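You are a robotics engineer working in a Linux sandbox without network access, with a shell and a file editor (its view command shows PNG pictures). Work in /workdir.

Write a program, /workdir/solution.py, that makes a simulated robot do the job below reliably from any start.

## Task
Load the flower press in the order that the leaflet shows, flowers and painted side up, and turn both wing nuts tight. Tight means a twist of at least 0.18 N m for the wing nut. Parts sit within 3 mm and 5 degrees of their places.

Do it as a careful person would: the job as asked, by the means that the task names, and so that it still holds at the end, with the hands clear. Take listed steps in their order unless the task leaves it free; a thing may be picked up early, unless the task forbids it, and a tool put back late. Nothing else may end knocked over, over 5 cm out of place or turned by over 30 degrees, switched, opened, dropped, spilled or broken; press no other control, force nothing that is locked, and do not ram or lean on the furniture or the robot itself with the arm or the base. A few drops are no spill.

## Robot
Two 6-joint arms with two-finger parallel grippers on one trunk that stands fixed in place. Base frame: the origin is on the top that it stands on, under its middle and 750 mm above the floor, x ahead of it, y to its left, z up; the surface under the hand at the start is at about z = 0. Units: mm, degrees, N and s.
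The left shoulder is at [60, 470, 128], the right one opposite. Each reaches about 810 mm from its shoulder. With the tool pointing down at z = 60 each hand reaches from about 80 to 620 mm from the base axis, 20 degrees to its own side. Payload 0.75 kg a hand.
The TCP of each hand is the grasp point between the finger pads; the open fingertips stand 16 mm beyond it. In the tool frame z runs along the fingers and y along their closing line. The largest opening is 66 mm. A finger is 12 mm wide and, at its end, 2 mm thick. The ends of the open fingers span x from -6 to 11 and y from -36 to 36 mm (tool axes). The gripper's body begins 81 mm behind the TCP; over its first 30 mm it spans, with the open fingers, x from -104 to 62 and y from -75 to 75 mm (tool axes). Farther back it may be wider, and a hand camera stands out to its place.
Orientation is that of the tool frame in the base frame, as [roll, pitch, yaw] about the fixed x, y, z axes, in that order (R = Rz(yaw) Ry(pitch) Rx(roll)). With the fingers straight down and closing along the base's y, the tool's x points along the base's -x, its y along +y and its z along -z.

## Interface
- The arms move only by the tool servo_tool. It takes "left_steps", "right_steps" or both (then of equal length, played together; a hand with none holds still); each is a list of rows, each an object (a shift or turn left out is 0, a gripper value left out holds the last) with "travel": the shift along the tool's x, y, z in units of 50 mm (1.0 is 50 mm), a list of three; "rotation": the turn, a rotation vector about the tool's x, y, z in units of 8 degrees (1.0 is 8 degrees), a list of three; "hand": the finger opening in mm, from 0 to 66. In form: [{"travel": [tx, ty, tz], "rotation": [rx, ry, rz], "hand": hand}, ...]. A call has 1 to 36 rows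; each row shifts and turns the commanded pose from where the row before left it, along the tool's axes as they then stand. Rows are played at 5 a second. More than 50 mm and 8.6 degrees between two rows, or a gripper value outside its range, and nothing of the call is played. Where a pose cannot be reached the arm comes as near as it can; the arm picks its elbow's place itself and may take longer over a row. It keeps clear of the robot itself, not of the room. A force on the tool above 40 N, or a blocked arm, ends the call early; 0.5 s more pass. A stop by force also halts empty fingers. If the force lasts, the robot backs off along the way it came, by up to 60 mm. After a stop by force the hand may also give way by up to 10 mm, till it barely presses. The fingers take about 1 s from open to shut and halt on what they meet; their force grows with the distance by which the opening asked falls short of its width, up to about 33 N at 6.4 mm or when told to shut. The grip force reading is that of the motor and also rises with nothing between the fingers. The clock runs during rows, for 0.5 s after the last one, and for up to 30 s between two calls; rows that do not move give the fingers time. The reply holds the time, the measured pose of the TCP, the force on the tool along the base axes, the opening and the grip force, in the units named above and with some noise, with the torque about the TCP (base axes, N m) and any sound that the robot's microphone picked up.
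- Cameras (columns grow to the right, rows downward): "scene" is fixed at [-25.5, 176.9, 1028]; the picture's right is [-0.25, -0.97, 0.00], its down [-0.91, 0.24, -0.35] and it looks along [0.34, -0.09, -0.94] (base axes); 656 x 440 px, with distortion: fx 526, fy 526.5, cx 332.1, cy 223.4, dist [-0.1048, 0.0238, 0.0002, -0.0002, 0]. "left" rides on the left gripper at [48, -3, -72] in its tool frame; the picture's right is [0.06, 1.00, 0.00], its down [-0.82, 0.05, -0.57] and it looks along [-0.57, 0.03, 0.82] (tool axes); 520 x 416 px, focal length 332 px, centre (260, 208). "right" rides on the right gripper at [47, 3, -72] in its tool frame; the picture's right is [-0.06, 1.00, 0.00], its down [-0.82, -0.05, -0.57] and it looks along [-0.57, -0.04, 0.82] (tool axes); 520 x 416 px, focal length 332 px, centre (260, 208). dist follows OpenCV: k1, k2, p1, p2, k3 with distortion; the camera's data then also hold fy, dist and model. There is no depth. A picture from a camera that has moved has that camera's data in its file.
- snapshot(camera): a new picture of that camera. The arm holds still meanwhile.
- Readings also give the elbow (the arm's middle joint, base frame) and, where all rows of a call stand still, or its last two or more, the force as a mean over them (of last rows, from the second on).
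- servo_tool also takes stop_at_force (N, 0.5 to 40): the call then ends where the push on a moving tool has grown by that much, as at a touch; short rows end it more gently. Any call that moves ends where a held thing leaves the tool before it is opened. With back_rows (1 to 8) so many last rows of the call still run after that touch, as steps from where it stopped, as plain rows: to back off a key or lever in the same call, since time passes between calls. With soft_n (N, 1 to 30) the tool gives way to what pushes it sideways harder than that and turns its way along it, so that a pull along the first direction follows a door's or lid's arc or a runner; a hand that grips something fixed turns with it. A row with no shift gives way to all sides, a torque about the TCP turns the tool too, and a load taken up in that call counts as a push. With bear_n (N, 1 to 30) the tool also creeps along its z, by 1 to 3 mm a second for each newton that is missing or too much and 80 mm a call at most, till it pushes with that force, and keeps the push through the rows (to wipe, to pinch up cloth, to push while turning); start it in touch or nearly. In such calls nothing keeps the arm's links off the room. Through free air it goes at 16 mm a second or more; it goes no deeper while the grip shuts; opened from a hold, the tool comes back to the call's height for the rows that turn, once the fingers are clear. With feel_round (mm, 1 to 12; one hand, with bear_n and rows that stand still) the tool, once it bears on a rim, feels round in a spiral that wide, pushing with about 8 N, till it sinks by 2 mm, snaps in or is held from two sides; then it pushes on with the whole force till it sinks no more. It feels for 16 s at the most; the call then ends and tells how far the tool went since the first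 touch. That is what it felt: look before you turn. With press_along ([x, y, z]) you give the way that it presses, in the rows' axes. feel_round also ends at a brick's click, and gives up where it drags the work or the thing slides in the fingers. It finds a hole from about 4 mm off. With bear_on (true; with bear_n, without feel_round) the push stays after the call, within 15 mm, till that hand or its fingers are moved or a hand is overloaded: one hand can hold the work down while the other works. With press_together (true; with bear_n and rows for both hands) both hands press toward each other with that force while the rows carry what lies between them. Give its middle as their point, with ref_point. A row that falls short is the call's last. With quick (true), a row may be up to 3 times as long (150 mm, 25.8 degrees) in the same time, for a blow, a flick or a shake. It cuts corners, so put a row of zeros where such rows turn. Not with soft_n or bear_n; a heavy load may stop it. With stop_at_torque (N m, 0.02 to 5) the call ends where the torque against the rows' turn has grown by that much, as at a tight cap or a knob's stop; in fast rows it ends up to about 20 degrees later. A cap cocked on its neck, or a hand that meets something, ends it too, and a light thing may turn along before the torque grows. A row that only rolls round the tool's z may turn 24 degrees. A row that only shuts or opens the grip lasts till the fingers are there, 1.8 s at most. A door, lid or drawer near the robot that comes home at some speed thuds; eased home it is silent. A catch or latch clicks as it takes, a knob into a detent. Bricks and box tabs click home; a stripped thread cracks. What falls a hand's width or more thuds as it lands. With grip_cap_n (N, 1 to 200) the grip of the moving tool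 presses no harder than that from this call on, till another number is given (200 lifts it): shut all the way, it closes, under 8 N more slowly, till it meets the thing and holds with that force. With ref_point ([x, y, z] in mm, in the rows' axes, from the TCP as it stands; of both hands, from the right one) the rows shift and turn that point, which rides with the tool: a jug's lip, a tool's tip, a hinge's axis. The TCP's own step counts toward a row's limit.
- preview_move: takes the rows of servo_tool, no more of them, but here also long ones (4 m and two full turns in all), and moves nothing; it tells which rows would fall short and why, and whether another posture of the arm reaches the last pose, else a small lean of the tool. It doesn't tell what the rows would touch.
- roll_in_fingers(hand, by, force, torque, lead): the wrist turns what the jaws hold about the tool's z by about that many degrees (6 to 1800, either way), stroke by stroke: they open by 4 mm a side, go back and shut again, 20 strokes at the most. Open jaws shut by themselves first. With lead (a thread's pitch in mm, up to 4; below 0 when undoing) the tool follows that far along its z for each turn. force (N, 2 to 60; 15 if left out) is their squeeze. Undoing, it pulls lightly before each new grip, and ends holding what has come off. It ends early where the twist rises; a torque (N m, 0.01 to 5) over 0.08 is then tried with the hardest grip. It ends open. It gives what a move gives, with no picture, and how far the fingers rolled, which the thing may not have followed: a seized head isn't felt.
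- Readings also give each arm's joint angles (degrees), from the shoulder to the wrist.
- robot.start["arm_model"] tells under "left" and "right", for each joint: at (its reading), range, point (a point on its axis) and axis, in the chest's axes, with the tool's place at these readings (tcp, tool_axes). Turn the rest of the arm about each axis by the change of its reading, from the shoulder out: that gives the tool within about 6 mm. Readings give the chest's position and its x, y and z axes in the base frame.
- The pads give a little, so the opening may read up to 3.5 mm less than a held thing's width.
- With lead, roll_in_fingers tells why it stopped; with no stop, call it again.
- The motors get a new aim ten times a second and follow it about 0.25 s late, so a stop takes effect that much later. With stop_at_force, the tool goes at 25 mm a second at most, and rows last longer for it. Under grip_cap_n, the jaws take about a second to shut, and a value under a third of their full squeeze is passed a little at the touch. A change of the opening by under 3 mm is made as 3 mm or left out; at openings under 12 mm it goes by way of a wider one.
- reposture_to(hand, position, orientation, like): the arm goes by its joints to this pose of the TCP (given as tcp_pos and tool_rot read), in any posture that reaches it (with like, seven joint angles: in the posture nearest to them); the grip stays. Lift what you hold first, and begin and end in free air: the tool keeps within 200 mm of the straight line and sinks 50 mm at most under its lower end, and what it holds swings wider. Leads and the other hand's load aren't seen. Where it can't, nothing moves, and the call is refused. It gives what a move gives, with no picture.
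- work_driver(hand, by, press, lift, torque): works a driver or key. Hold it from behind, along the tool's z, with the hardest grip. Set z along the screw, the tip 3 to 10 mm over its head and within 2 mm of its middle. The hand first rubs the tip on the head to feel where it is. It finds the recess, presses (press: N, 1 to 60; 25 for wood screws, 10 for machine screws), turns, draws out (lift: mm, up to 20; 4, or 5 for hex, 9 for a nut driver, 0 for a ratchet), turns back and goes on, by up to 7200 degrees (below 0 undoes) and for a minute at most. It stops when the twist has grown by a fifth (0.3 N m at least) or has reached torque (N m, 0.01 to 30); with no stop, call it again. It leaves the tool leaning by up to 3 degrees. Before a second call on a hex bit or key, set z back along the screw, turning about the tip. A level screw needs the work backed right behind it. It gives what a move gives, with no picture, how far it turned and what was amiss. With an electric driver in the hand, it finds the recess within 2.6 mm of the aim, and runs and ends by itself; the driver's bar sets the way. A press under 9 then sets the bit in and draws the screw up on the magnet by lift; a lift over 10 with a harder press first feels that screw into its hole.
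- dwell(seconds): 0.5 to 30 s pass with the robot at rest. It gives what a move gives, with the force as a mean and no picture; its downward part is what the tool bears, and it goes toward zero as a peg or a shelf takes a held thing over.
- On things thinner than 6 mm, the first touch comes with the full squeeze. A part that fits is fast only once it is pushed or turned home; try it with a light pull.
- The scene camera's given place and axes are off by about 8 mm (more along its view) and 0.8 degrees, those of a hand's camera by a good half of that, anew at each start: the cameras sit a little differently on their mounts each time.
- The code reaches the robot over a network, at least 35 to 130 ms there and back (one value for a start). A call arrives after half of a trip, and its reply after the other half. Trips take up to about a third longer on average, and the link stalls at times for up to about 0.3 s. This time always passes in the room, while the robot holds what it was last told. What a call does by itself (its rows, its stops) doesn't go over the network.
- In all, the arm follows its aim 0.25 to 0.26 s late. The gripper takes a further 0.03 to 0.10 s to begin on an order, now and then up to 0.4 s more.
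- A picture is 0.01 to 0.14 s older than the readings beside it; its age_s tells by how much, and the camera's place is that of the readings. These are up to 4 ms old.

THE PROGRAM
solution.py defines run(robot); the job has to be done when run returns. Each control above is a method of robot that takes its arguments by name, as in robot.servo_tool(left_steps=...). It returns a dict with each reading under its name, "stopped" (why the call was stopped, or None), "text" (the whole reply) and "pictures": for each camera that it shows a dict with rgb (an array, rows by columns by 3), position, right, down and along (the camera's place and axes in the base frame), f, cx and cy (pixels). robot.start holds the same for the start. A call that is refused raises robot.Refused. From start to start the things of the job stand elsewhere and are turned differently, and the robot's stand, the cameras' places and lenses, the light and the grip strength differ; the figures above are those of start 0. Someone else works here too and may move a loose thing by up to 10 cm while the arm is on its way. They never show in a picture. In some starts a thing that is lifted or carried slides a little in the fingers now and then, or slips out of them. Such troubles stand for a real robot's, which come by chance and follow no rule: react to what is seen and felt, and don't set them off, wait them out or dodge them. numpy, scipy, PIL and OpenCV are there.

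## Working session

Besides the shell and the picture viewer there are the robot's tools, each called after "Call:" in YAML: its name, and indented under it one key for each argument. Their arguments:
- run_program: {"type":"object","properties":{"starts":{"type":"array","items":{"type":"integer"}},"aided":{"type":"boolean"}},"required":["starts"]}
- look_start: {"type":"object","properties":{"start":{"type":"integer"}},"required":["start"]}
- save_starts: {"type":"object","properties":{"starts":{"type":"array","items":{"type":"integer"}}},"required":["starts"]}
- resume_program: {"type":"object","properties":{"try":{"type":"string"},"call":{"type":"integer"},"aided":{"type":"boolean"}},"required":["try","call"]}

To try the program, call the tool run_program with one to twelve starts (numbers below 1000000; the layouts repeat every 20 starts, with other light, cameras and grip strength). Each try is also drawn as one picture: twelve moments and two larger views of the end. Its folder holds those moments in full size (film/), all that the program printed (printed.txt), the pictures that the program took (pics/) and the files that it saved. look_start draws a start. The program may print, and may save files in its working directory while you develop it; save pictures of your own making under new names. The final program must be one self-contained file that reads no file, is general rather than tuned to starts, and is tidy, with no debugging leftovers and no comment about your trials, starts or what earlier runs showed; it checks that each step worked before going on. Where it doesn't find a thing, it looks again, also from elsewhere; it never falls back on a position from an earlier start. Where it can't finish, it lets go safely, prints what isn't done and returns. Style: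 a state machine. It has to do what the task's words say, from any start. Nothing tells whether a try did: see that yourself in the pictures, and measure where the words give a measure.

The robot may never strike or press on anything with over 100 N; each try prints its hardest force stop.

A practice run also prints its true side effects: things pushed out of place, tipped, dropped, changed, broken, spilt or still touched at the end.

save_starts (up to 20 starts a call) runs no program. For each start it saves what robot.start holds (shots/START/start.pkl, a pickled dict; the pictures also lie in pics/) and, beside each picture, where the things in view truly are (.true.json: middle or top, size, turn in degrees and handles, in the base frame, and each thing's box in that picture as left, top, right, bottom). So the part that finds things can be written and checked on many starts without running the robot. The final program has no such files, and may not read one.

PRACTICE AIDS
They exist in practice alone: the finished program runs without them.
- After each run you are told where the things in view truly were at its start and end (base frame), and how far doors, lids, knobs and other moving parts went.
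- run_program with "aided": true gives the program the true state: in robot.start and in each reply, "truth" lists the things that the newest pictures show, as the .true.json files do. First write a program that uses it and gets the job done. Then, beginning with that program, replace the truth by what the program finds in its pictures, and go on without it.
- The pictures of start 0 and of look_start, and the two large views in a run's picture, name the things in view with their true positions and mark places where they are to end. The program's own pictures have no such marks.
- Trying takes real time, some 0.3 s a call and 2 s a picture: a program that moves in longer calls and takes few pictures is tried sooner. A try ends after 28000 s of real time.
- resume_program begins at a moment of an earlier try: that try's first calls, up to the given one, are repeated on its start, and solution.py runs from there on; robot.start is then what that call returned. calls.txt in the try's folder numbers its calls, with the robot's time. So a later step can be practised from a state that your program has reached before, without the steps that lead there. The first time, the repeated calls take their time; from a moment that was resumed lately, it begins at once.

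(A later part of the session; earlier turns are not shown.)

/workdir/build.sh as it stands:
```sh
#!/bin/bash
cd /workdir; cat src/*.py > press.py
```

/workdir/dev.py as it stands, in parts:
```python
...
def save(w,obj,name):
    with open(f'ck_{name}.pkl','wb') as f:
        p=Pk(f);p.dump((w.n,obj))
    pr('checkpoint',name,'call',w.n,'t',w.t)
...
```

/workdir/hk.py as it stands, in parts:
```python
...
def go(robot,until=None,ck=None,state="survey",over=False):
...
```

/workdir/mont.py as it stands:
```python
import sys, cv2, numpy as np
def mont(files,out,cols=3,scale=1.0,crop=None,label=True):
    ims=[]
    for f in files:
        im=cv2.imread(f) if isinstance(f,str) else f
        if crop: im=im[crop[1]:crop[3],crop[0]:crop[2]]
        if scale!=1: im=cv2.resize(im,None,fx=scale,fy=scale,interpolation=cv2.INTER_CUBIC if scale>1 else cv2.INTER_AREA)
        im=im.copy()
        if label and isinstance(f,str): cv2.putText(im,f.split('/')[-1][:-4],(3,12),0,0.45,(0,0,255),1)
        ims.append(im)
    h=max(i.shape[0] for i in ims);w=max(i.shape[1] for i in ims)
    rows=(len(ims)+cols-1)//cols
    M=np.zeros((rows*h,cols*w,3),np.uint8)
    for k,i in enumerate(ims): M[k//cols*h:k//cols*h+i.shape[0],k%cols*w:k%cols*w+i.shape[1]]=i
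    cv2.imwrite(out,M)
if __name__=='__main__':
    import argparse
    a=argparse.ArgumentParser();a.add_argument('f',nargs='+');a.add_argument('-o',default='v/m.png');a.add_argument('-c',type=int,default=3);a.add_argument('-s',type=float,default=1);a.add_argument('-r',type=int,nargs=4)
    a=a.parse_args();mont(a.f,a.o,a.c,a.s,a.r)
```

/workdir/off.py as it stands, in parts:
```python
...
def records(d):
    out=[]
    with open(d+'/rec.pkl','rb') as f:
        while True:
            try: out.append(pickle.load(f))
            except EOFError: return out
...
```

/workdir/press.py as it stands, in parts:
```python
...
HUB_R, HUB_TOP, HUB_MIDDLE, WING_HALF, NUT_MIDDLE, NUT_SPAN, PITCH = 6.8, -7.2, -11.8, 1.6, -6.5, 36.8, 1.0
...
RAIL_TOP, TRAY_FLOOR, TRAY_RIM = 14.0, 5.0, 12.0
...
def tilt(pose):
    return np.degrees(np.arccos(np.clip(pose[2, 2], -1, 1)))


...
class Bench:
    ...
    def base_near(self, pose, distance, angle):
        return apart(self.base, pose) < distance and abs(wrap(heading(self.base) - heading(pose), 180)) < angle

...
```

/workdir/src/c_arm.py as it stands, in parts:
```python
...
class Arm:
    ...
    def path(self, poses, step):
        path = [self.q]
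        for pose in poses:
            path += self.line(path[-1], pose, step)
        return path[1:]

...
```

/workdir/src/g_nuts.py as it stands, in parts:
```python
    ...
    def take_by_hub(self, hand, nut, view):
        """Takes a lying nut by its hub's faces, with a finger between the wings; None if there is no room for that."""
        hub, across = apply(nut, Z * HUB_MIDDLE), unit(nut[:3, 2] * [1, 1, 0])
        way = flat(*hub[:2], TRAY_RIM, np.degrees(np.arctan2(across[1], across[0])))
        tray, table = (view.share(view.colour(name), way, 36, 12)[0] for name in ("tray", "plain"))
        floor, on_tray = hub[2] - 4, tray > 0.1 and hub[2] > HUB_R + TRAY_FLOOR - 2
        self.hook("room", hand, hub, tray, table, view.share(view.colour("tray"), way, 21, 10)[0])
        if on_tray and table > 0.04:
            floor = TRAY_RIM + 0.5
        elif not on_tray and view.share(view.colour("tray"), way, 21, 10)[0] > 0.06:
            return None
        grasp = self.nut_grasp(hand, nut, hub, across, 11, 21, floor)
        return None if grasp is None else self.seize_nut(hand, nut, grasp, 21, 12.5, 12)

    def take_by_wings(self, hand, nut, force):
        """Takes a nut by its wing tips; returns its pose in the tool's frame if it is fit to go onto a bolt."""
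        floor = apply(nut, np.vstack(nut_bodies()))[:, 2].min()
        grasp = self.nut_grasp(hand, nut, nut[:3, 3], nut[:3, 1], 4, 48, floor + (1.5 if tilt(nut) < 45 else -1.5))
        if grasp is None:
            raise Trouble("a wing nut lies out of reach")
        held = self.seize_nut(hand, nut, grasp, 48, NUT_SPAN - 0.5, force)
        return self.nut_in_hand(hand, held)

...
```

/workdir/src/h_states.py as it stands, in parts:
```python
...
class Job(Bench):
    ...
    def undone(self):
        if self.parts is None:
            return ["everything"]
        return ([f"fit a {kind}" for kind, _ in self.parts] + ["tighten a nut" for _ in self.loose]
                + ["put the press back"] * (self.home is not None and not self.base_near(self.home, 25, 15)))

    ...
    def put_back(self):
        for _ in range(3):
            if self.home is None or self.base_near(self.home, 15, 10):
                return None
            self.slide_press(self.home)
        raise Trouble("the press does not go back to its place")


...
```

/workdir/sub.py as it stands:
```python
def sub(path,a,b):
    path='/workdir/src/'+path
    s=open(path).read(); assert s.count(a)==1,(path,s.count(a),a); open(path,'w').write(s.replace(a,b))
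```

```bash
cd /workdir; sed -n '/STATE fetch_nut/,$p' runs/042_start15/out.txt | grep -v "STATE \(check_base\|fetch_base\|study\)" | cut -c1-170 | head -50; grep -h "landed\|gripped" runs/042_*/out.txt | cut -c1-100 | paste - - ; grep -h "hover\|  end" runs/042_*/out.txt | cut -c1-100 | paste - - | cut -c1-170; python3 mont.py runs/042_start15/n*nut.png runs/042_start15/n*before.png -o v/m.png -c 6 -s 0.6
```

```text
STATE fetch_nut ('nut', 1) t 202 call 102 real 174 [277.3    3.58  -8.32] [([275.0, 7.0, 41.0], -9.0, 0)]
  nut 211 [ 490.18 -477.29    8.88    3.68   93.12    1.03] 0.94 153.0 [([360.0, -455.0, 12.0], 111.0, 90), ([490.0, -468.0, 12.0], 3.0, 90)]
  room 211 [ 489.42 -465.53    9.53] 0.5608962144308943 0.0 0.29509178099593497
  before 215 [-0.33  0.61  0.39] 0.93 76.0
  landed 232 [-0.3   1.08 -0.72 -0.32 -0.09  0.27] [1.6, -0.1, 5.3]
TROUBLE 238 call 119 fetch_nut the wing nut was missed None
STATE fetch_nut ('nut', 1) t 250 call 125 real 224 [276.62   2.26  -8.43] [([275.0, 7.0, 41.0], -9.0, 0)]
  nut 259 [ 468.24 -458.6    19.51  148.23    1.81   -0.24] 0.88 115.0 [([334.0, -448.0, 12.0], 106.0, 90), ([469.0, -456.0, 15.0], -32.0, 0)]
  before 263 [ 0.24 -0.76  0.18] 0.91 64.0
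  landed 274 [-0.07 -0.87  0.03  0.02 -0.16 -0.1 ] [-2.5, -0.1, 3.1]
  gripped 36.3 [2.58 0.87 3.97] 33.2
  held 277 [ 1.81  0.01  1.12  0.64  0.49 -0.09] 0.94 50.0 [([331.0, -446.0, 12.0], 105.0, 90), ([462.0, -457.0, 32.0], -32.0, 1)]
STATE fit_nut ('nut', 1) t 277 call 140 real 251 [276.62   2.26  -8.43] [([275.0, 7.0, 41.0], -9.0, 0)]
  hover 302 [ 0.27 -0.57  2.   -0.15] held [ 1.88 -0.03  1.01  0.65  0.3  -0.09]
  end [7.9] 0.9 45.0 [ 1.94  0.04 -1.96  1.02  1.56 -0.09]
  nut 311 [343.99  -6.08  89.39  82.36   0.48   0.02] 0.87 55.0 [([331.0, -446.0, 12.0], 105.0, 90), ([342.0, -2.0, 85.0], -98.0, 0)]
STATE fetch_nut ('nut', -1) t 311 call 155 real 286 [277.34   3.8   -8.33] [([274.0, 7.0, 41.0], -8.0, 0)]
  nut 330 [ 337.34 -447.66   11.15  103.91   90.28   10.95] 0.82 130.0 [([331.0, -446.0, 12.0], 105.0, 90), ([342.0, -2.0, 85.0], -98.0, 0)]
  room 330 [ 325.88 -450.51   11.21] 0.5599498221544715 0.0 0.2993870680894309
  before 334 [-0.55  1.68  1.82] 0.92 70.0
  landed 346 [ 0.44 -0.08  1.58  0.28  0.12 -0.12] [-2.0, 0.4, 0.2]
  gripped 12.5 [ 2.01 11.93 10.42] 12.1
STATE pass_nut ('nut', -1) t 349 call 176 real 318 [277.34   3.8   -8.33] [([274.0, 7.0, 41.0], -8.0, 0)]
  pass 357 [ -0.67   1.91  -1.31 -19.78   1.14  12.02] in tool [  -7.37   -5.29   49.95    3.68   27.59 -164.66] 0.86 32.0 11.8
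  pass 365 [ 0.47  0.21  0.26  3.14  0.59 -1.55] in tool [  2.04  -0.11   2.61  -1.15   4.83 178.45] 0.85 35.0 11.8
  held 373 [ 2.44  0.23  3.55 -1.2  -1.43 -0.74] 0.94 51.0 [([267.0, 24.0, 115.0], -91.0, 2), ([342.0, -2.0, 85.0], -98.0, 0)]
STATE fit_nut ('nut', -1) t 373 call 187 real 348 [277.34   3.8   -8.33] [([274.0, 7.0, 41.0], -8.0, 0)]
  hover 385 [ 0.43  0.09 -0.45 -0.09] held [ 2.33  0.22  3.71 -1.17 -1.39 -0.74]
  end [6.6] 0.96 47.0 [ 2.16  0.18 -2.16 -2.16  0.29 -0.75]
  nut 394 [207.8   13.93  89.23  81.82   0.37   0.11] 0.94 58.0 [([206.0, 18.0, 85.0], -98.0, 0), ([341.0, -1.0, 85.0], -99.0, 0)]
STATE tighten None t 394 call 199 real 372 [275.22   4.62  -8.61] [([273.0, 9.0, 41.0], -8.0, 0)]
stopped early
  landed 196 [ 0.07 -3.28 -7.16  1.08 -0.2   0.12] [4.8, -1.5, 4.9]	  gripped 12.5 [ 2.53 15.43 19.03] 8.6
  landed 294 [ 0.49  0.74 -0.02 -0.03  0.06  0.25] [-12.1, -0.6, -0.8]	  gripped 12.5 [ 0.41 10.07 17.67] 8.7
  landed 232 [-0.3   1.08 -0.72 -0.32 -0.09  0.27] [1.6, -0.1, 5.3]	  landed 274 [-0.07 -0.87  0.03  0.02 -0.16 -0.1 ] [-2.5, -0.1, 3.1]
  gripped 36.3 [2.58 0.87 3.97] 33.2	  landed 346 [ 0.44 -0.08  1.58  0.28  0.12 -0.12] [-2.0, 0.4, 0.2]
  gripped 12.5 [ 2.01 11.93 10.42] 12.1	  landed 178 [-0.52  0.39 -0.15 -0.08 -0.2  -0.18] [3.7, 0.0, -0.2]
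  gripped 12.5 [ 3.04 10.5  16.65] 11.2	  landed 264 [-0.61  3.27 -7.76 -1.1  -0.31  0.07] [0.6, -0.9, 5.2]
  gripped 12.5 [ 3.21  7.81 16.89] 11.2	  landed 250 [-0.11  0.25  2.93 -0.2   0.32 -0.11] [-1.8, -0.4, 1.4]
  gripped 12.5 [  2.58 -12.07   9.53] 13.0	  landed 363 [-3.08  7.03 -8.23 -1.85 -0.56  0.06] [6.2, -3.1, 4.0]
  gripped 12.5 [  5.76 -19.47  20.53] 8.4	  landed 171 [ 0.49 -0.44  1.33 -0.31 -0.06 -0.18] [-1.9, -2.1, -0.1]
  gripped 12.5 [  2.06 -10.47  15.3 ] 11.3	  landed 279 [-3.1   3.02 -6.71 -0.67 -0.67  0.25] [3.3, 1.8, 2.5]
  gripped 12.5 [  5.74 -15.04  17.79] 8.7	  landed 176 [-0.35  1.03  0.71  0.04  0.07 -0.07] [-4.4, -1.3, -1.5]
  gripped 12.5 [  2.85 -12.82  11.57] 12.2	  landed 268 [ 0.02  0.75  2.5  -0.08  0.2  -0.17] [-1.5, -1.9, 2.4]
  gripped 12.5 [  2.47 -11.61  14.14] 13.0	
  hover 247 [-0.58 -0.14  1.71 -0.13] held [ 3.89  0.02  6.16 -0.53 -0.41  0.38]	  end [5.81] 0.94 49.0 [ 3.99 -0.14  1.2  -1.56 -0.03  0.39]
  hover 361 [ 0.28  0.29 -3.8  -0.  ] held [ 2.62 -0.07  5.86 -0.57  0.12 -0.02]	  end [6.42] 0.93 50.0 [ 2.65 -0.16  4.38 -1.46  0.66 -0.  ]
  hover 302 [ 0.27 -0.57  2.   -0.15] held [ 1.88 -0.03  1.01  0.65  0.3  -0.09]	  end [7.9] 0.9 45.0 [ 1.94  0.04 -1.96  1.02  1.56 -0.09]
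  hover 385 [ 0.43  0.09 -0.45 -0.09] held [ 2.33  0.22  3.71 -1.17 -1.39 -0.74]	  end [6.6] 0.96 47.0 [ 2.16  0.18 -2.16 -2.16  0.29 -0.75]
  hover 219 [ 0.14  0.64 -1.56  0.16] held [ 4.29 -0.18  5.85 -0.8  -0.14  0.47]	  end [6.57] 0.91 51.0 [ 4.05 -0.18  5.64 -1.29  0.63  0.47]
  hover 306 [ 0.19 -0.32 -2.57  0.12] held [ 5.52  0.03  4.68  0.57  0.17 -0.2 ]	  end [5.35] 0.77 41.0 [ 5.9  -0.37  2.9   0.1  -0.52 -0.2 ]
  hover 320 [-1.07 -0.82 -3.37 -0.12] held [ 3.73 -0.19  4.49 -0.71  0.57 -0.4 ]	  end [6.46] 0.94 47.0 [ 3.9  -0.24 -1.82 -1.24 -0.03 -0.38]
  hover 428 [ 0.45  0.54 -3.4   0.21] held [ 4.21 -0.21  4.84 -0.53  0.7  -0.27]	  end [6.11] 0.98 48.0 [ 4.27 -0.31  0.38 -1.47  0.52 -0.25]
  hover 237 [-0.58  0.05 -1.79 -0.2 ] held [ 1.72  0.33  4.75 -0.44 -0.23 -0.43]	  end [5.78] 0.94 48.0 [ 2.    0.12 -0.29 -1.28  0.37 -0.42]
  hover 333 [ 0.32  0.88 -0.69  0.26] held [ 4.71  0.13  3.09 -1.3   0.33 -0.24]	  end [5.71] 0.94 49.0 [ 4.78  0.22  1.38 -1.4   0.83 -0.25]
  hover 230 [ 0.18 -0.52  1.04 -0.23] held [ 4.42 -0.38  5.18  1.1   0.28  0.51]	  end [5.75] 0.96 46.0 [ 4.44 -0.55 -0.43 -0.3   0.16  0.53]
  hover 332 [ 0.02  0.82 -0.86  0.22] held [ 4.04 -0.49  6.55 -2.24 -0.32 -0.87]	  end [5.49] 0.91 49.0 [ 3.83 -0.42  3.73 -2.58  0.8  -0.88]
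```

View /workdir/v/m.png

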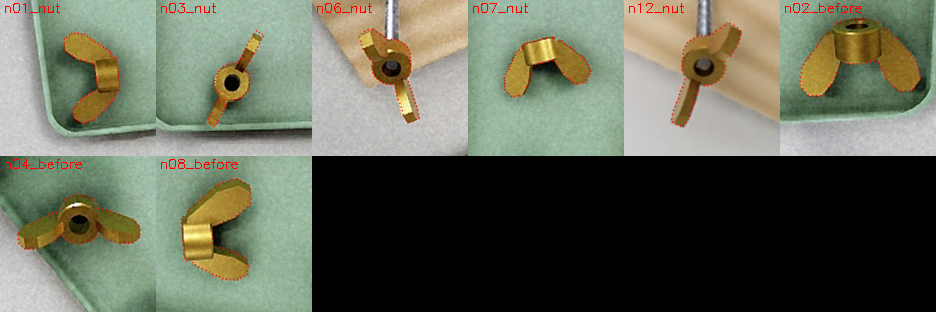

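```bash
cd /workdir; python3 - <<'E'
from off import *
for i,(n,k,r) in enumerate(records('runs/042_start15'),1):
    if 109<i<130 and not isinstance(r,str):
        b=[(t['name'][:6],t['centre'],t['yaw'],t['tilt']) for t in (r.get('truth') or []) if 'blotter tray' in t['name'] or 'nut' in t['name']]
        rows=k.get('left_steps') or k.get('right_steps') or []
        print(i,n[:5],k.get('camera') or ('L' if 'left_steps' in k else 'R'),len(rows),[x['hand'] for x in rows if 'hand' in x],r.get('time_s'),r.get('right_tcp_pos'),r.get('right_wrist_force'),r.get('right_gripper_width'),r.get('right_finger_force'),b)
E
```

```text
110 snaps right 0 [] None None None None None [('wing n', [360.0, -455.0, 12.0], 111.0, 90), ('wing n', [490.0, -468.0, 12.0], 3.0, 90), ('blotte', [355.0, -362.0, 9.0], -87.0, 0)]
111 servo R 3 [48.0] 216.9 [488.7, -476.6, 45.0] [-3.1, 0.0, 1.9] 47.7 0.2 [('wing n', [360.0, -455.0, 12.0], 111.0, 90), ('wing n', [490.0, -468.0, 12.0], 3.0, 90), ('blotte', [355.0, -362.0, 9.0], -87.0, 0)]
112 servo R 15 [] 220.4 [491.8, -477.9, 39.4] [4.2, 0.7, -0.8] 47.7 0.0 [('wing n', [360.0, -455.0, 12.0], 111.0, 90), ('wing n', [490.0, -468.0, 12.0], 3.0, 90), ('blotte', [355.0, -362.0, 9.0], -87.0, 0)]
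113 servo R 14 [] 223.8 [494.1, -475.7, 41.0] [-3.1, 0.5, -1.2] 47.7 0.0 [('wing n', [360.0, -455.0, 12.0], 111.0, 90), ('wing n', [490.0, -468.0, 12.0], 3.0, 90), ('blotte', [355.0, -362.0, 9.0], -87.0, 0)]
114 servo R 14 [] 227.1 [495.3, -477.7, 40.9] [3.6, -0.5, -0.7] 47.7 0.0 [('wing n', [360.0, -455.0, 12.0], 111.0, 90), ('wing n', [490.0, -468.0, 12.0], 3.0, 90), ('blotte', [355.0, -362.0, 9.0], -87.0, 0)]
115 servo R 7 [] 229.1 [490.9, -477.2, 21.8] [-3.3, 0.1, 8.4] 47.7 0.5 [('wing n', [360.0, -457.0, 12.0], 111.0, 90), ('wing n', [492.0, -468.0, 12.0], 3.0, 90), ('blotte', [354.0, -362.0, 9.0], -87.0, 0)]
116 servo R 3 [] 230.3 [490.9, -477.2, 21.8] [-2.5, -0.1, 9.5] 47.7 1.1 [('wing n', [360.0, -457.0, 12.0], 111.0, 90), ('wing n', [492.0, -468.0, 12.0], 3.0, 90), ('blotte', [354.0, -362.0, 9.0], -87.0, 0)]
117 servo R 3 [] 231.4 [491.0, -477.2, 21.7] [-2.6, -0.4, 14.7] 47.7 0.4 [('wing n', [360.0, -457.0, 12.0], 111.0, 90), ('wing n', [492.0, -468.0, 12.0], 3.0, 90), ('blotte', [354.0, -362.0, 9.0], -87.0, 0)]
118 servo R 1 [] 232.2 [491.0, -477.2, 21.8] [1.6, -0.1, 5.3] 47.7 0.8 [('wing n', [360.0, -457.0, 12.0], 111.0, 90), ('wing n', [492.0, -468.0, 12.0], 3.0, 90), ('blotte', [354.0, -362.0, 9.0], -87.0, 0)]
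119 servo R 3 [0.0] 237.7 [491.0, -478.1, 21.1] [0.1, 0.6, 0.7] 3.4 7.8 [('wing n', [339.0, -451.0, 12.0], 107.0, 90), ('wing n', [474.0, -456.0, 15.0], -31.0, 0), ('blotte', [339.0, -356.0, 9.0], -91.0, 0)]
120 servo R 3 [19.4] 239.0 [491.2, -478.1, 21.4] [0.3, 0.6, 0.6] 19.2 0.1 [('wing n', [334.0, -449.0, 12.0], 106.0, 90), ('wing n', [469.0, -456.0, 15.0], -32.0, 0), ('blotte', [336.0, -354.0, 9.0], -92.0, 0)]
121 servo R 6 [] 240.8 [483.6, -477.1, 113.5] [1.0, 0.2, -4.8] 19.5 0.1 [('wing n', [334.0, -448.0, 12.0], 106.0, 90), ('wing n', [469.0, -456.0, 15.0], -32.0, 0)]
122 servo R 27 [66.0] 246.8 [264.9, -206.6, 197.5] [-4.3, -4.6, -3.7] 66.0 0.0 [('wing n', [334.0, -448.0, 12.0], 106.0, 90), ('wing n', [469.0, -456.0, 15.0], -32.0, 0)]
123 servo L 3 [66.0] 247.9 [265.0, -206.5, 197.6] [-3.2, -3.9, -3.0] 66.0 0.0 [('wing n', [334.0, -448.0, 12.0], 106.0, 90), ('wing n', [469.0, -456.0, 15.0], -32.0, 0)]
124 servo L 7 [66.0] 249.9 [265.1, -206.3, 197.8] [-2.9, -3.2, -1.2] 66.0 0.2 [('wing n', [334.0, -448.0, 12.0], 106.0, 90), ('wing n', [469.0, -456.0, 15.0], -32.0, 0), ('blotte', [335.0, -354.0, 9.0], -92.0, 0)]
125 snaps left 0 [] None None None None None [('wing n', [334.0, -448.0, 12.0], 106.0, 90), ('wing n', [469.0, -456.0, 15.0], -32.0, 0), ('blotte', [335.0, -354.0, 9.0], -92.0, 0)]
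126 servo L 7 [66.0] 252.0 [265.2, -206.2, 198.0] [-3.1, -2.8, -2.2] 66.0 0.1 [('wing n', [334.0, -448.0, 12.0], 106.0, 90), ('wing n', [469.0, -456.0, 15.0], -32.0, 0)]
127 servo R 17 [66.0] 256.0 [460.4, -469.6, 82.7] [-0.3, 0.4, 3.1] 66.0 0.0 [('wing n', [334.0, -448.0, 12.0], 106.0, 90), ('wing n', [469.0, -456.0, 15.0], -32.0, 0), ('blotte', [335.0, -354.0, 9.0], -92.0, 0)]
128 snaps right 0 [] None None None None None [('wing n', [334.0, -448.0, 12.0], 106.0, 90), ('wing n', [469.0, -456.0, 15.0], -32.0, 0), ('blotte', [335.0, -354.0, 9.0], -92.0, 0)]
129 servo R 12 [66.0] 259.1 [502.3, -468.8, 87.9] [1.5, 1.2, 2.4] 66.0 0.0 [('wing n', [334.0, -448.0, 12.0], 106.0, 90), ('wing n', [469.0, -456.0, 15.0], -32.0, 0)]
```

```bash
cd /workdir; python3 - <<'E'
from sub import sub
sub('g_nuts.py','floor, on_tray = hub[2] - 4, tray > 0.1 and hub[2] > HUB_R + TRAY_FLOOR - 2','floor, on_tray = hub[2] - 4, tray > 0.1 and (table < 0.04 or hub[2] > HUB_R + TRAY_FLOOR - 2)')
sub('g_nuts.py','floor + (1.5 if tilt(nut) < 45 else -1.5))','floor + 1.5 * (tilt(nut) < 45))')
E
./build.sh; ls runs/042_start16/film; python3 -c "
from PIL import Image
im=Image.open('runs/042_start16/film.png'); print(im.size)
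w,h=im.size; im.crop((0,int(h*0.55),w,h)).save('v/m.png')"
```

```text
00_0s.png
01_18s.png
02_42s.png
03_62s.png
04_85s.png
05_109s.png
06_132s.png
07_159s.png
08_190s.png
09_225s.png
10_272s.png
11_315s.png
(1280, 1000)
```

View /workdir/v/m.png

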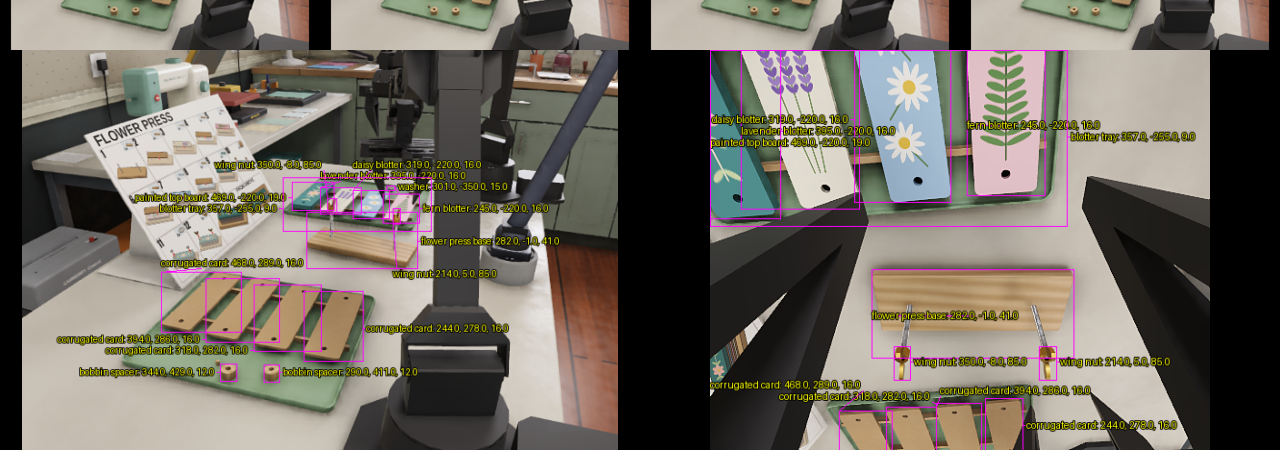

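```bash
cd /workdir; python3 - <<'E'
from sub import sub
sub('h_states.py','self.base_near(self.home, 15, 10)','self.base_near(self.home, 25, 15)')
E
./build.sh; cat > solution.py <<'E'
import sys; sys.path.insert(0,'/workdir')
from hk import *
def run(robot):
    go(robot)
E
```

```text
(no output)
```

Call:
run_program:
  starts: [21,27]
  aided: true

```text
start 21: the program ran to its end; ended at 1849 s after 1073 calls; force stops 1, the hardest at 40 N; side effects: none; picture: runs/043_start21/film.png
truly, at the start (base frame, mm): flower press base middle [374.0, -65.0, 41.0], turned -160.0 degrees; corrugated card middle [222.0, 215.0, 16.0], turned -89.0 degrees; lavender blotter middle [389.0, -293.0, 16.0], turned -91.0 degrees; corrugated card middle [296.0, 214.0, 16.0], turned -90.0 degrees; fern blotter middle [239.0, -293.0, 16.0], turned -90.0 degrees; corrugated card middle [372.0, 214.0, 16.0], turned -91.0 degrees; daisy blotter middle [313.0, -293.0, 16.0], turned -89.0 degrees; corrugated card middle [446.0, 213.0, 16.0], turned -92.0 degrees; painted top board middle [463.0, -293.0, 19.0], turned -90.0 degrees; bobbin spacer middle [386.0, 401.0, 7.0], turned 44.0 degrees; washer middle [241.0, -423.0, 15.0], turned -90.0 degrees; bobbin spacer middle [310.0, 334.0, 12.0], turned -9.0 degrees; washer middle [296.0, -423.0, 15.0], turned -90.0 degrees; wing nut middle [349.0, -449.0, 12.0], turned 108.0 degrees; wing nut middle [501.0, -470.0, 9.0], turned 156.0 degrees; card tray middle [334.0, 249.0, 7.0], turned -91.0 degrees
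truly, at the end (base frame, mm): flower press base middle [363.0, -68.0, 41.0], turned -160.0 degrees; corrugated card middle [363.0, -68.0, 18.0], turned 21.0 degrees; lavender blotter middle [362.0, -67.0, 22.0], turned -160.0 degrees; corrugated card middle [363.0, -68.0, 26.0], turned 20.0 degrees; fern blotter middle [362.0, -67.0, 30.0], turned -159.0 degrees; corrugated card middle [363.0, -68.0, 34.0], turned 21.0 degrees; daisy blotter middle [362.0, -67.0, 38.0], turned -160.0 degrees; corrugated card middle [362.0, -68.0, 42.0], turned 21.0 degrees; painted top board middle [362.0, -69.0, 49.0], turned -160.0 degrees; bobbin spacer middle [426.0, -45.0, 60.0], turned 141.0 degrees; washer middle [426.0, -45.0, 68.0], turned -5.0 degrees; bobbin spacer middle [299.0, -91.0, 60.0], turned 39.0 degrees; washer middle [299.0, -93.0, 68.0], turned -178.0 degrees; wing nut middle [426.0, -44.0, 79.0], turned -94.0 degrees; wing nut middle [299.0, -92.0, 79.0], turned -104.0 degrees; card tray middle [334.0, 250.0, 7.0], turned -90.0 degrees
tighten: a wing nut does not get tight
The press is loaded and tight.

start 27: the program ran to its end; ended at 729 s after 408 calls; force stops 0; side effects: none; picture: runs/043_start27/film.png
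truly, at the start (base frame, mm): flower press base middle [282.0, -72.0, 41.0], turned -148.0 degrees; corrugated card middle [233.0, 221.0, 16.0], turned -90.0 degrees; lavender blotter middle [396.0, -298.0, 16.0], turned -94.0 degrees; corrugated card middle [307.0, 220.0, 16.0], turned -91.0 degrees; fern blotter middle [246.0, -290.0, 16.0], turned -93.0 degrees; corrugated card middle [383.0, 219.0, 16.0], turned -92.0 degrees; daisy blotter middle [320.0, -294.0, 16.0], turned -92.0 degrees; corrugated card middle [457.0, 217.0, 16.0], turned -93.0 degrees; painted top board middle [470.0, -302.0, 19.0], turned -93.0 degrees; bobbin spacer middle [287.0, 350.0, 12.0], turned -91.0 degrees; washer middle [242.0, -420.0, 15.0], turned -93.0 degrees; bobbin spacer middle [344.0, 340.0, 12.0], turned 164.0 degrees; washer middle [297.0, -423.0, 15.0], turned -93.0 degrees; wing nut middle [390.0, -436.0, 12.0], turned 94.0 degrees; wing nut middle [567.0, -385.0, 6.0], turned -172.0 degrees; blotter tray middle [357.0, -331.0, 9.0], turned -93.0 degrees
truly, at the end (base frame, mm): flower press base middle [262.0, -12.0, 41.0], turned 180.0 degrees; corrugated card middle [263.0, -13.0, 18.0], turned -1.0 degrees; lavender blotter middle [263.0, -11.0, 22.0], turned 179.0 degrees; corrugated card middle [263.0, -11.0, 26.0], turned -1.0 degrees; fern blotter middle [261.0, -59.0, 16.0], turned 179.0 degrees; corrugated card middle [384.0, 220.0, 16.0], turned -92.0 degrees; daisy blotter middle [320.0, -295.0, 16.0], turned -92.0 degrees; corrugated card middle [458.0, 218.0, 16.0], turned -93.0 degrees; painted top board middle [470.0, -303.0, 19.0], turned -93.0 degrees; bobbin spacer middle [290.0, 353.0, 12.0], turned -92.0 degrees; washer middle [242.0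, -421.0, 15.0], turned -93.0 degrees; bobbin spacer middle [346.0, 342.0, 12.0], turned 164.0 degrees; washer middle [297.0, -424.0, 15.0], turned -93.0 degrees; wing nut middle [389.0, -435.0, 12.0], turned 93.0 degrees; wing nut middle [567.0, -385.0, 6.0], turned -172.0 degrees; card tray middle [347.0, 256.0, 7.0], turned -92.0 degrees
fit_part: the fern is not in its place
fit_part: no loose fern is to be seen
fit_part: no loose fern is to be seen
fit_part: no loose fern is to be seen
fit_part: no loose fern is to be seen
fit_part: no loose fern is to be seen
Not done: fit a fern, fit a card, fit a daisy, fit a card, fit a board, fit a spacer, fit a spacer, fit a washer, fit a washer, fit a nut, fit a nut, tighten a nut, tighten a nut, tighten a nut, put the press back
```

```bash
cd /workdir; ls; ls runs | tail -8; wc -l src/*.py; ls runs/043_start27 | head -50
```

```text
__pycache__
build.sh
cal0.pkl
cal1.py
cal2.py
cal3.pkl
cal3.py
cal6.pkl
calb0.pkl
calb3.pkl
calb6.pkl
col.py
dev.py
ex2.py
exp1.py
fing.py
fing2.py
hk.py
lib.py
mont.py
nx.py
off.py
old
pics
press.py
ringviews.pkl
runs
shots
small0.pkl
small1.pkl
small10.pkl
small11.pkl
small12.pkl
small15.pkl
small16.pkl
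small9.pkl
solution.py
src
start0
sub.py
t1.py
t10.py
t11.py
t12.py
t13.py
t14.py
t15.py
t16.py
t17.py
t18.py
t19.py
t2.py
t20.py
t21.py
t22.py
t23.py
t24.py
t3.py
t30.py
t31.py
t32.py
t33.py
t34.py
t35.py
t4.py
t5.py
t6.py
t7.py
t8.py
t9.py
v
vis0.py
042_start14
042_start15
042_start16
042_start19
042_start20
042_start24
043_start21
043_start27
  224 src/a_head.py
  571 src/b_view.py
  321 src/c_arm.py
  108 src/d_hand.py
  160 src/e_job.py
  134 src/f_plates.py
  214 src/g_nuts.py
  197 src/h_states.py
 1929 total
calls.txt
ck_114.pkl
ck_137.pkl
ck_179.pkl
ck_181.pkl
ck_226.pkl
ck_228.pkl
ck_272.pkl
ck_274.pkl
ck_316.pkl
ck_318.pkl
ck_34.pkl
ck_360.pkl
ck_362.pkl
ck_39.pkl
ck_47.pkl
ck_68.pkl
ck_89.pkl
film
film.png
out.txt
pics
printed.txt
rec.pkl
solution.py
start.pkl
```

```bash
cd /workdir; cat runs/043_start27/out.txt | cut -c1-220 | tail -80
```

```text
STATE survey None t 0 call 0 real 0 None [([282.0, -72.0, 41.0], -148.0, 0)]
STATE read None t 77 call 34 real 72 [287.96 -73.13  32.2 ] [([282.0, -72.0, 41.0], -148.0, 0)]
  leaflet 81 [557.5 -32.    0.    0.    0.   -1. ] 0.9200343328763579 None
  leaflet 89 [557.5 -32.    0.    0.    0.   -1. ] 0.9205323372698734 ['card', 'lavender', 'card', 'fern', 'card', 'daisy', 'card', 'board']
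STATE fetch_base ('card', 0) t 89 call 39 real 82 [287.96 -73.13  32.2 ] [([282.0, -72.0, 41.0], -148.0, 0)]
STATE study ('card', 0) t 106 call 47 real 96 [267.68  -9.64  -0.56] [([263.0, -9.0, 41.0], 179.0, 0)]
STATE fit_part ('card', 0) t 141 call 68 real 124 [268.84  -8.43  -0.49] [([263.0, -9.0, 41.0], 179.0, 0)]
  plate [237.57 221.34  18.32 -89.37   0.03] [-0.63 -0.82  0.32] 0.99 118.0 card
  close [-0.04 -0.14  0.3 ] 1.0 89.0
  hover 173 [-0.39 -0.84 -1.23  0.05] held [ 5.43 -0.24  5.08 -0.07  0.04 -0.51]
  end [13.73 11.88] 0.82 65.0 [ 5.71 -0.24  5.03 -0.08 -0.13 -0.5 ]
  ringcheck card 0.62 54.0 card [ 0.59 -3.32  0.59]
STATE fit_part ('lavender', 0) t 182 call 89 real 166 [269.    -8.44  -0.63] [([262.0, -11.0, 41.0], 179.0, 0)]
  plate [ 402.39 -298.05   18.87   86.01    0.04] [0.14 0.28 0.87] 0.98 122.0 lavender
  close [ 0.78 -0.04  0.44] 1.0 93.0
  hover 227 [ 0.38 -0.84  0.15 -0.15] held [ 4.11 -0.06  4.   -0.2   0.22 -0.21]
  end [16.67 15.4 ] 0.86 71.0 [ 4.57 -0.05  7.23 -0.08 -0.18 -0.12]
  ringcheck lavender 0.92 82.0 lavender [0.71 0.38 1.59]
STATE fit_part ('card', 0) t 235 call 114 real 225 [268.51 -10.23  -0.52] [([262.0, -11.0, 41.0], 180.0, 0)]
  plate [312.57 223.69  18.16 -90.88   0.04] [0.45 2.69 0.16] 0.96 108.0 card
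  close [ 0.26 -0.4  -0.02] 1.0 89.0
  hover 273 [-0.33 -0.38 -3.79  0.03] held [ 3.17 -0.26  4.8  -0.08  0.1   0.01]
  end [12.23 10.32] 0.84 68.0 [ 3.51 -0.27  4.76 -0.11  0.01  0.01]
  ringcheck card 0.81 71.0 card [-0.18 -0.06  1.37]
STATE fit_part ('fern', 0) t 280 call 137 real 276 [268.82 -10.52  -0.44] [([262.0, -12.0, 41.0], 180.0, 0)]
  plate [ 252.44 -291.03   18.12   86.84    0.03] [-0.09 -0.69  0.12] 0.96 118.0 fern
  close [ 0.47  0.11 -0.6 ] 1.0 92.0
  hover 322 [ 0.18  0.53 -0.41 -0.02] held [ 1.99 -0.07  4.74 -0.08  0.32 -0.1 ]
  end [ 9.01 10.78] 0.43 34.0 [ 5.15  0.13  4.4  -0.18 -1.6   0.25]
  ringcheck fern 0.52 49.0 card [ 6.58  1.4  -0.88]
  ringcheck fern 0.76 105.0 card [ 0.72  0.83 -1.8 ]
  ringcheck fern 0.79 99.0 card [-0.37  0.31 -0.13]
  ringcheck fern 0.5 28.0 card [ 6.08  1.09 -0.03]
  ringcheck fern 0.87 122.0 card [ 0.92  1.21 -1.85]
  ringcheck fern 0.74 93.0 card [ 0.21  0.49 -0.32]
TROUBLE 355 call 176 fit_part the fern is not in its place None
STATE check_base ('fern', 0) t 360 call 179 real 359 [268.31 -11.22  -0.38] [([262.0, -12.0, 41.0], 180.0, 0)]
STATE fetch_base ('fern', 0) t 362 call 181 real 361 [268.27 -10.8   -0.18] [([262.0, -12.0, 41.0], 180.0, 0)]
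STATE study ('fern', 0) t 362 call 181 real 361 [268.27 -10.8   -0.18] [([262.0, -12.0, 41.0], 180.0, 0)]
STATE fit_part ('fern', 0) t 362 call 181 real 361 [268.27 -10.8   -0.18] [([262.0, -12.0, 41.0], 180.0, 0)]
  plate [267.39 -59.78  17.55 179.43   0.  ] [ 0.62 -0.86 -0.19] 0.49 60.0 fern
  plate [267.33 -60.2   17.32 179.41   0.02] [ 1.06 -0.99 -0.29] 0.49 54.0 fern
TROUBLE 430 call 223 fit_part no loose fern is to be seen None
STATE check_base ('fern', 0) t 435 call 226 real 428 [268.27 -10.8   -0.18] [([262.0, -12.0, 41.0], 180.0, 0)]
STATE fetch_base ('fern', 0) t 437 call 228 real 430 [268.6  -10.79  -0.15] [([262.0, -12.0, 41.0], 180.0, 0)]
STATE study ('fern', 0) t 437 call 228 real 430 [268.6  -10.79  -0.15] [([262.0, -12.0, 41.0], 180.0, 0)]
STATE fit_part ('fern', 0) t 437 call 228 real 430 [268.6  -10.79  -0.15] [([262.0, -12.0, 41.0], 180.0, 0)]
  plate [267.49 -60.1   17.78 179.44   0.01] [ 0.45 -1.95 -0.39] 0.49 58.0 fern
  plate [267.72 -59.64  18.07 179.41   0.  ] [ 2.09  1.98 -0.01] 0.52 54.0 fern
TROUBLE 502 call 269 fit_part no loose fern is to be seen None
STATE check_base ('fern', 0) t 508 call 272 real 499 [268.6  -10.79  -0.15] [([262.0, -12.0, 41.0], 180.0, 0)]
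STATE fetch_base ('fern', 0) t 510 call 274 real 501 [268.61 -10.71  -0.1 ] [([262.0, -12.0, 41.0], 180.0, 0)]
STATE study ('fern', 0) t 510 call 274 real 501 [268.61 -10.71  -0.1 ] [([262.0, -12.0, 41.0], 180.0, 0)]
STATE fit_part ('fern', 0) t 510 call 274 real 501 [268.61 -10.71  -0.1 ] [([262.0, -12.0, 41.0], 180.0, 0)]
  plate [261.41 -58.23   4.46 179.4    0.01] [-7.53 -3.53  0.26] 0.51 65.0 fern
TROUBLE 579 call 313 fit_part no loose fern is to be seen None
STATE check_base ('fern', 0) t 584 call 316 real 575 [268.61 -10.71  -0.1 ] [([262.0, -12.0, 41.0], 180.0, 0)]
STATE fetch_base ('fern', 0) t 586 call 318 real 577 [268.33 -10.86  -0.15] [([262.0, -12.0, 41.0], 180.0, 0)]
STATE study ('fern', 0) t 586 call 318 real 577 [268.33 -10.86  -0.15] [([262.0, -12.0, 41.0], 180.0, 0)]
STATE fit_part ('fern', 0) t 586 call 318 real 577 [268.33 -10.86  -0.15] [([262.0, -12.0, 41.0], 180.0, 0)]
  plate [267.12 -59.87  17.05 179.43   0.02] [ 0.56 -0.72 -0.37] 0.49 54.0 fern
TROUBLE 648 call 357 fit_part no loose fern is to be seen None
STATE check_base ('fern', 0) t 653 call 360 real 644 [268.33 -10.86  -0.15] [([262.0, -12.0, 41.0], 180.0, 0)]
STATE fetch_base ('fern', 0) t 655 call 362 real 646 [268.43 -10.89  -0.15] [([262.0, -12.0, 41.0], 180.0, 0)]
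STATE study ('fern', 0) t 655 call 362 real 646 [268.43 -10.89  -0.15] [([262.0, -12.0, 41.0], 180.0, 0)]
STATE fit_part ('fern', 0) t 655 call 362 real 646 [268.43 -10.89  -0.15] [([262.0, -12.0, 41.0], 180.0, 0)]
  plate [267.36 -60.15  17.7  179.44   0.01] [ 0.37 -2.42 -0.48] 0.47 54.0 fern
  plate [267.37 -59.75  17.72 179.42   0.  ] [ 1.65  1.8  -0.24] 0.48 53.0 fern
TROUBLE 720 call 403 fit_part no loose fern is to be seen None
END 728 ['fit a fern', 'fit a card', 'fit a daisy', 'fit a card', 'fit a board', 'fit a spacer', 'fit a spacer', 'fit a washer', 'fit a washer', 'fit a nut', 'fit a nut', 'tighten a nut', 'tighten a nut', 'tighten a nut'
```

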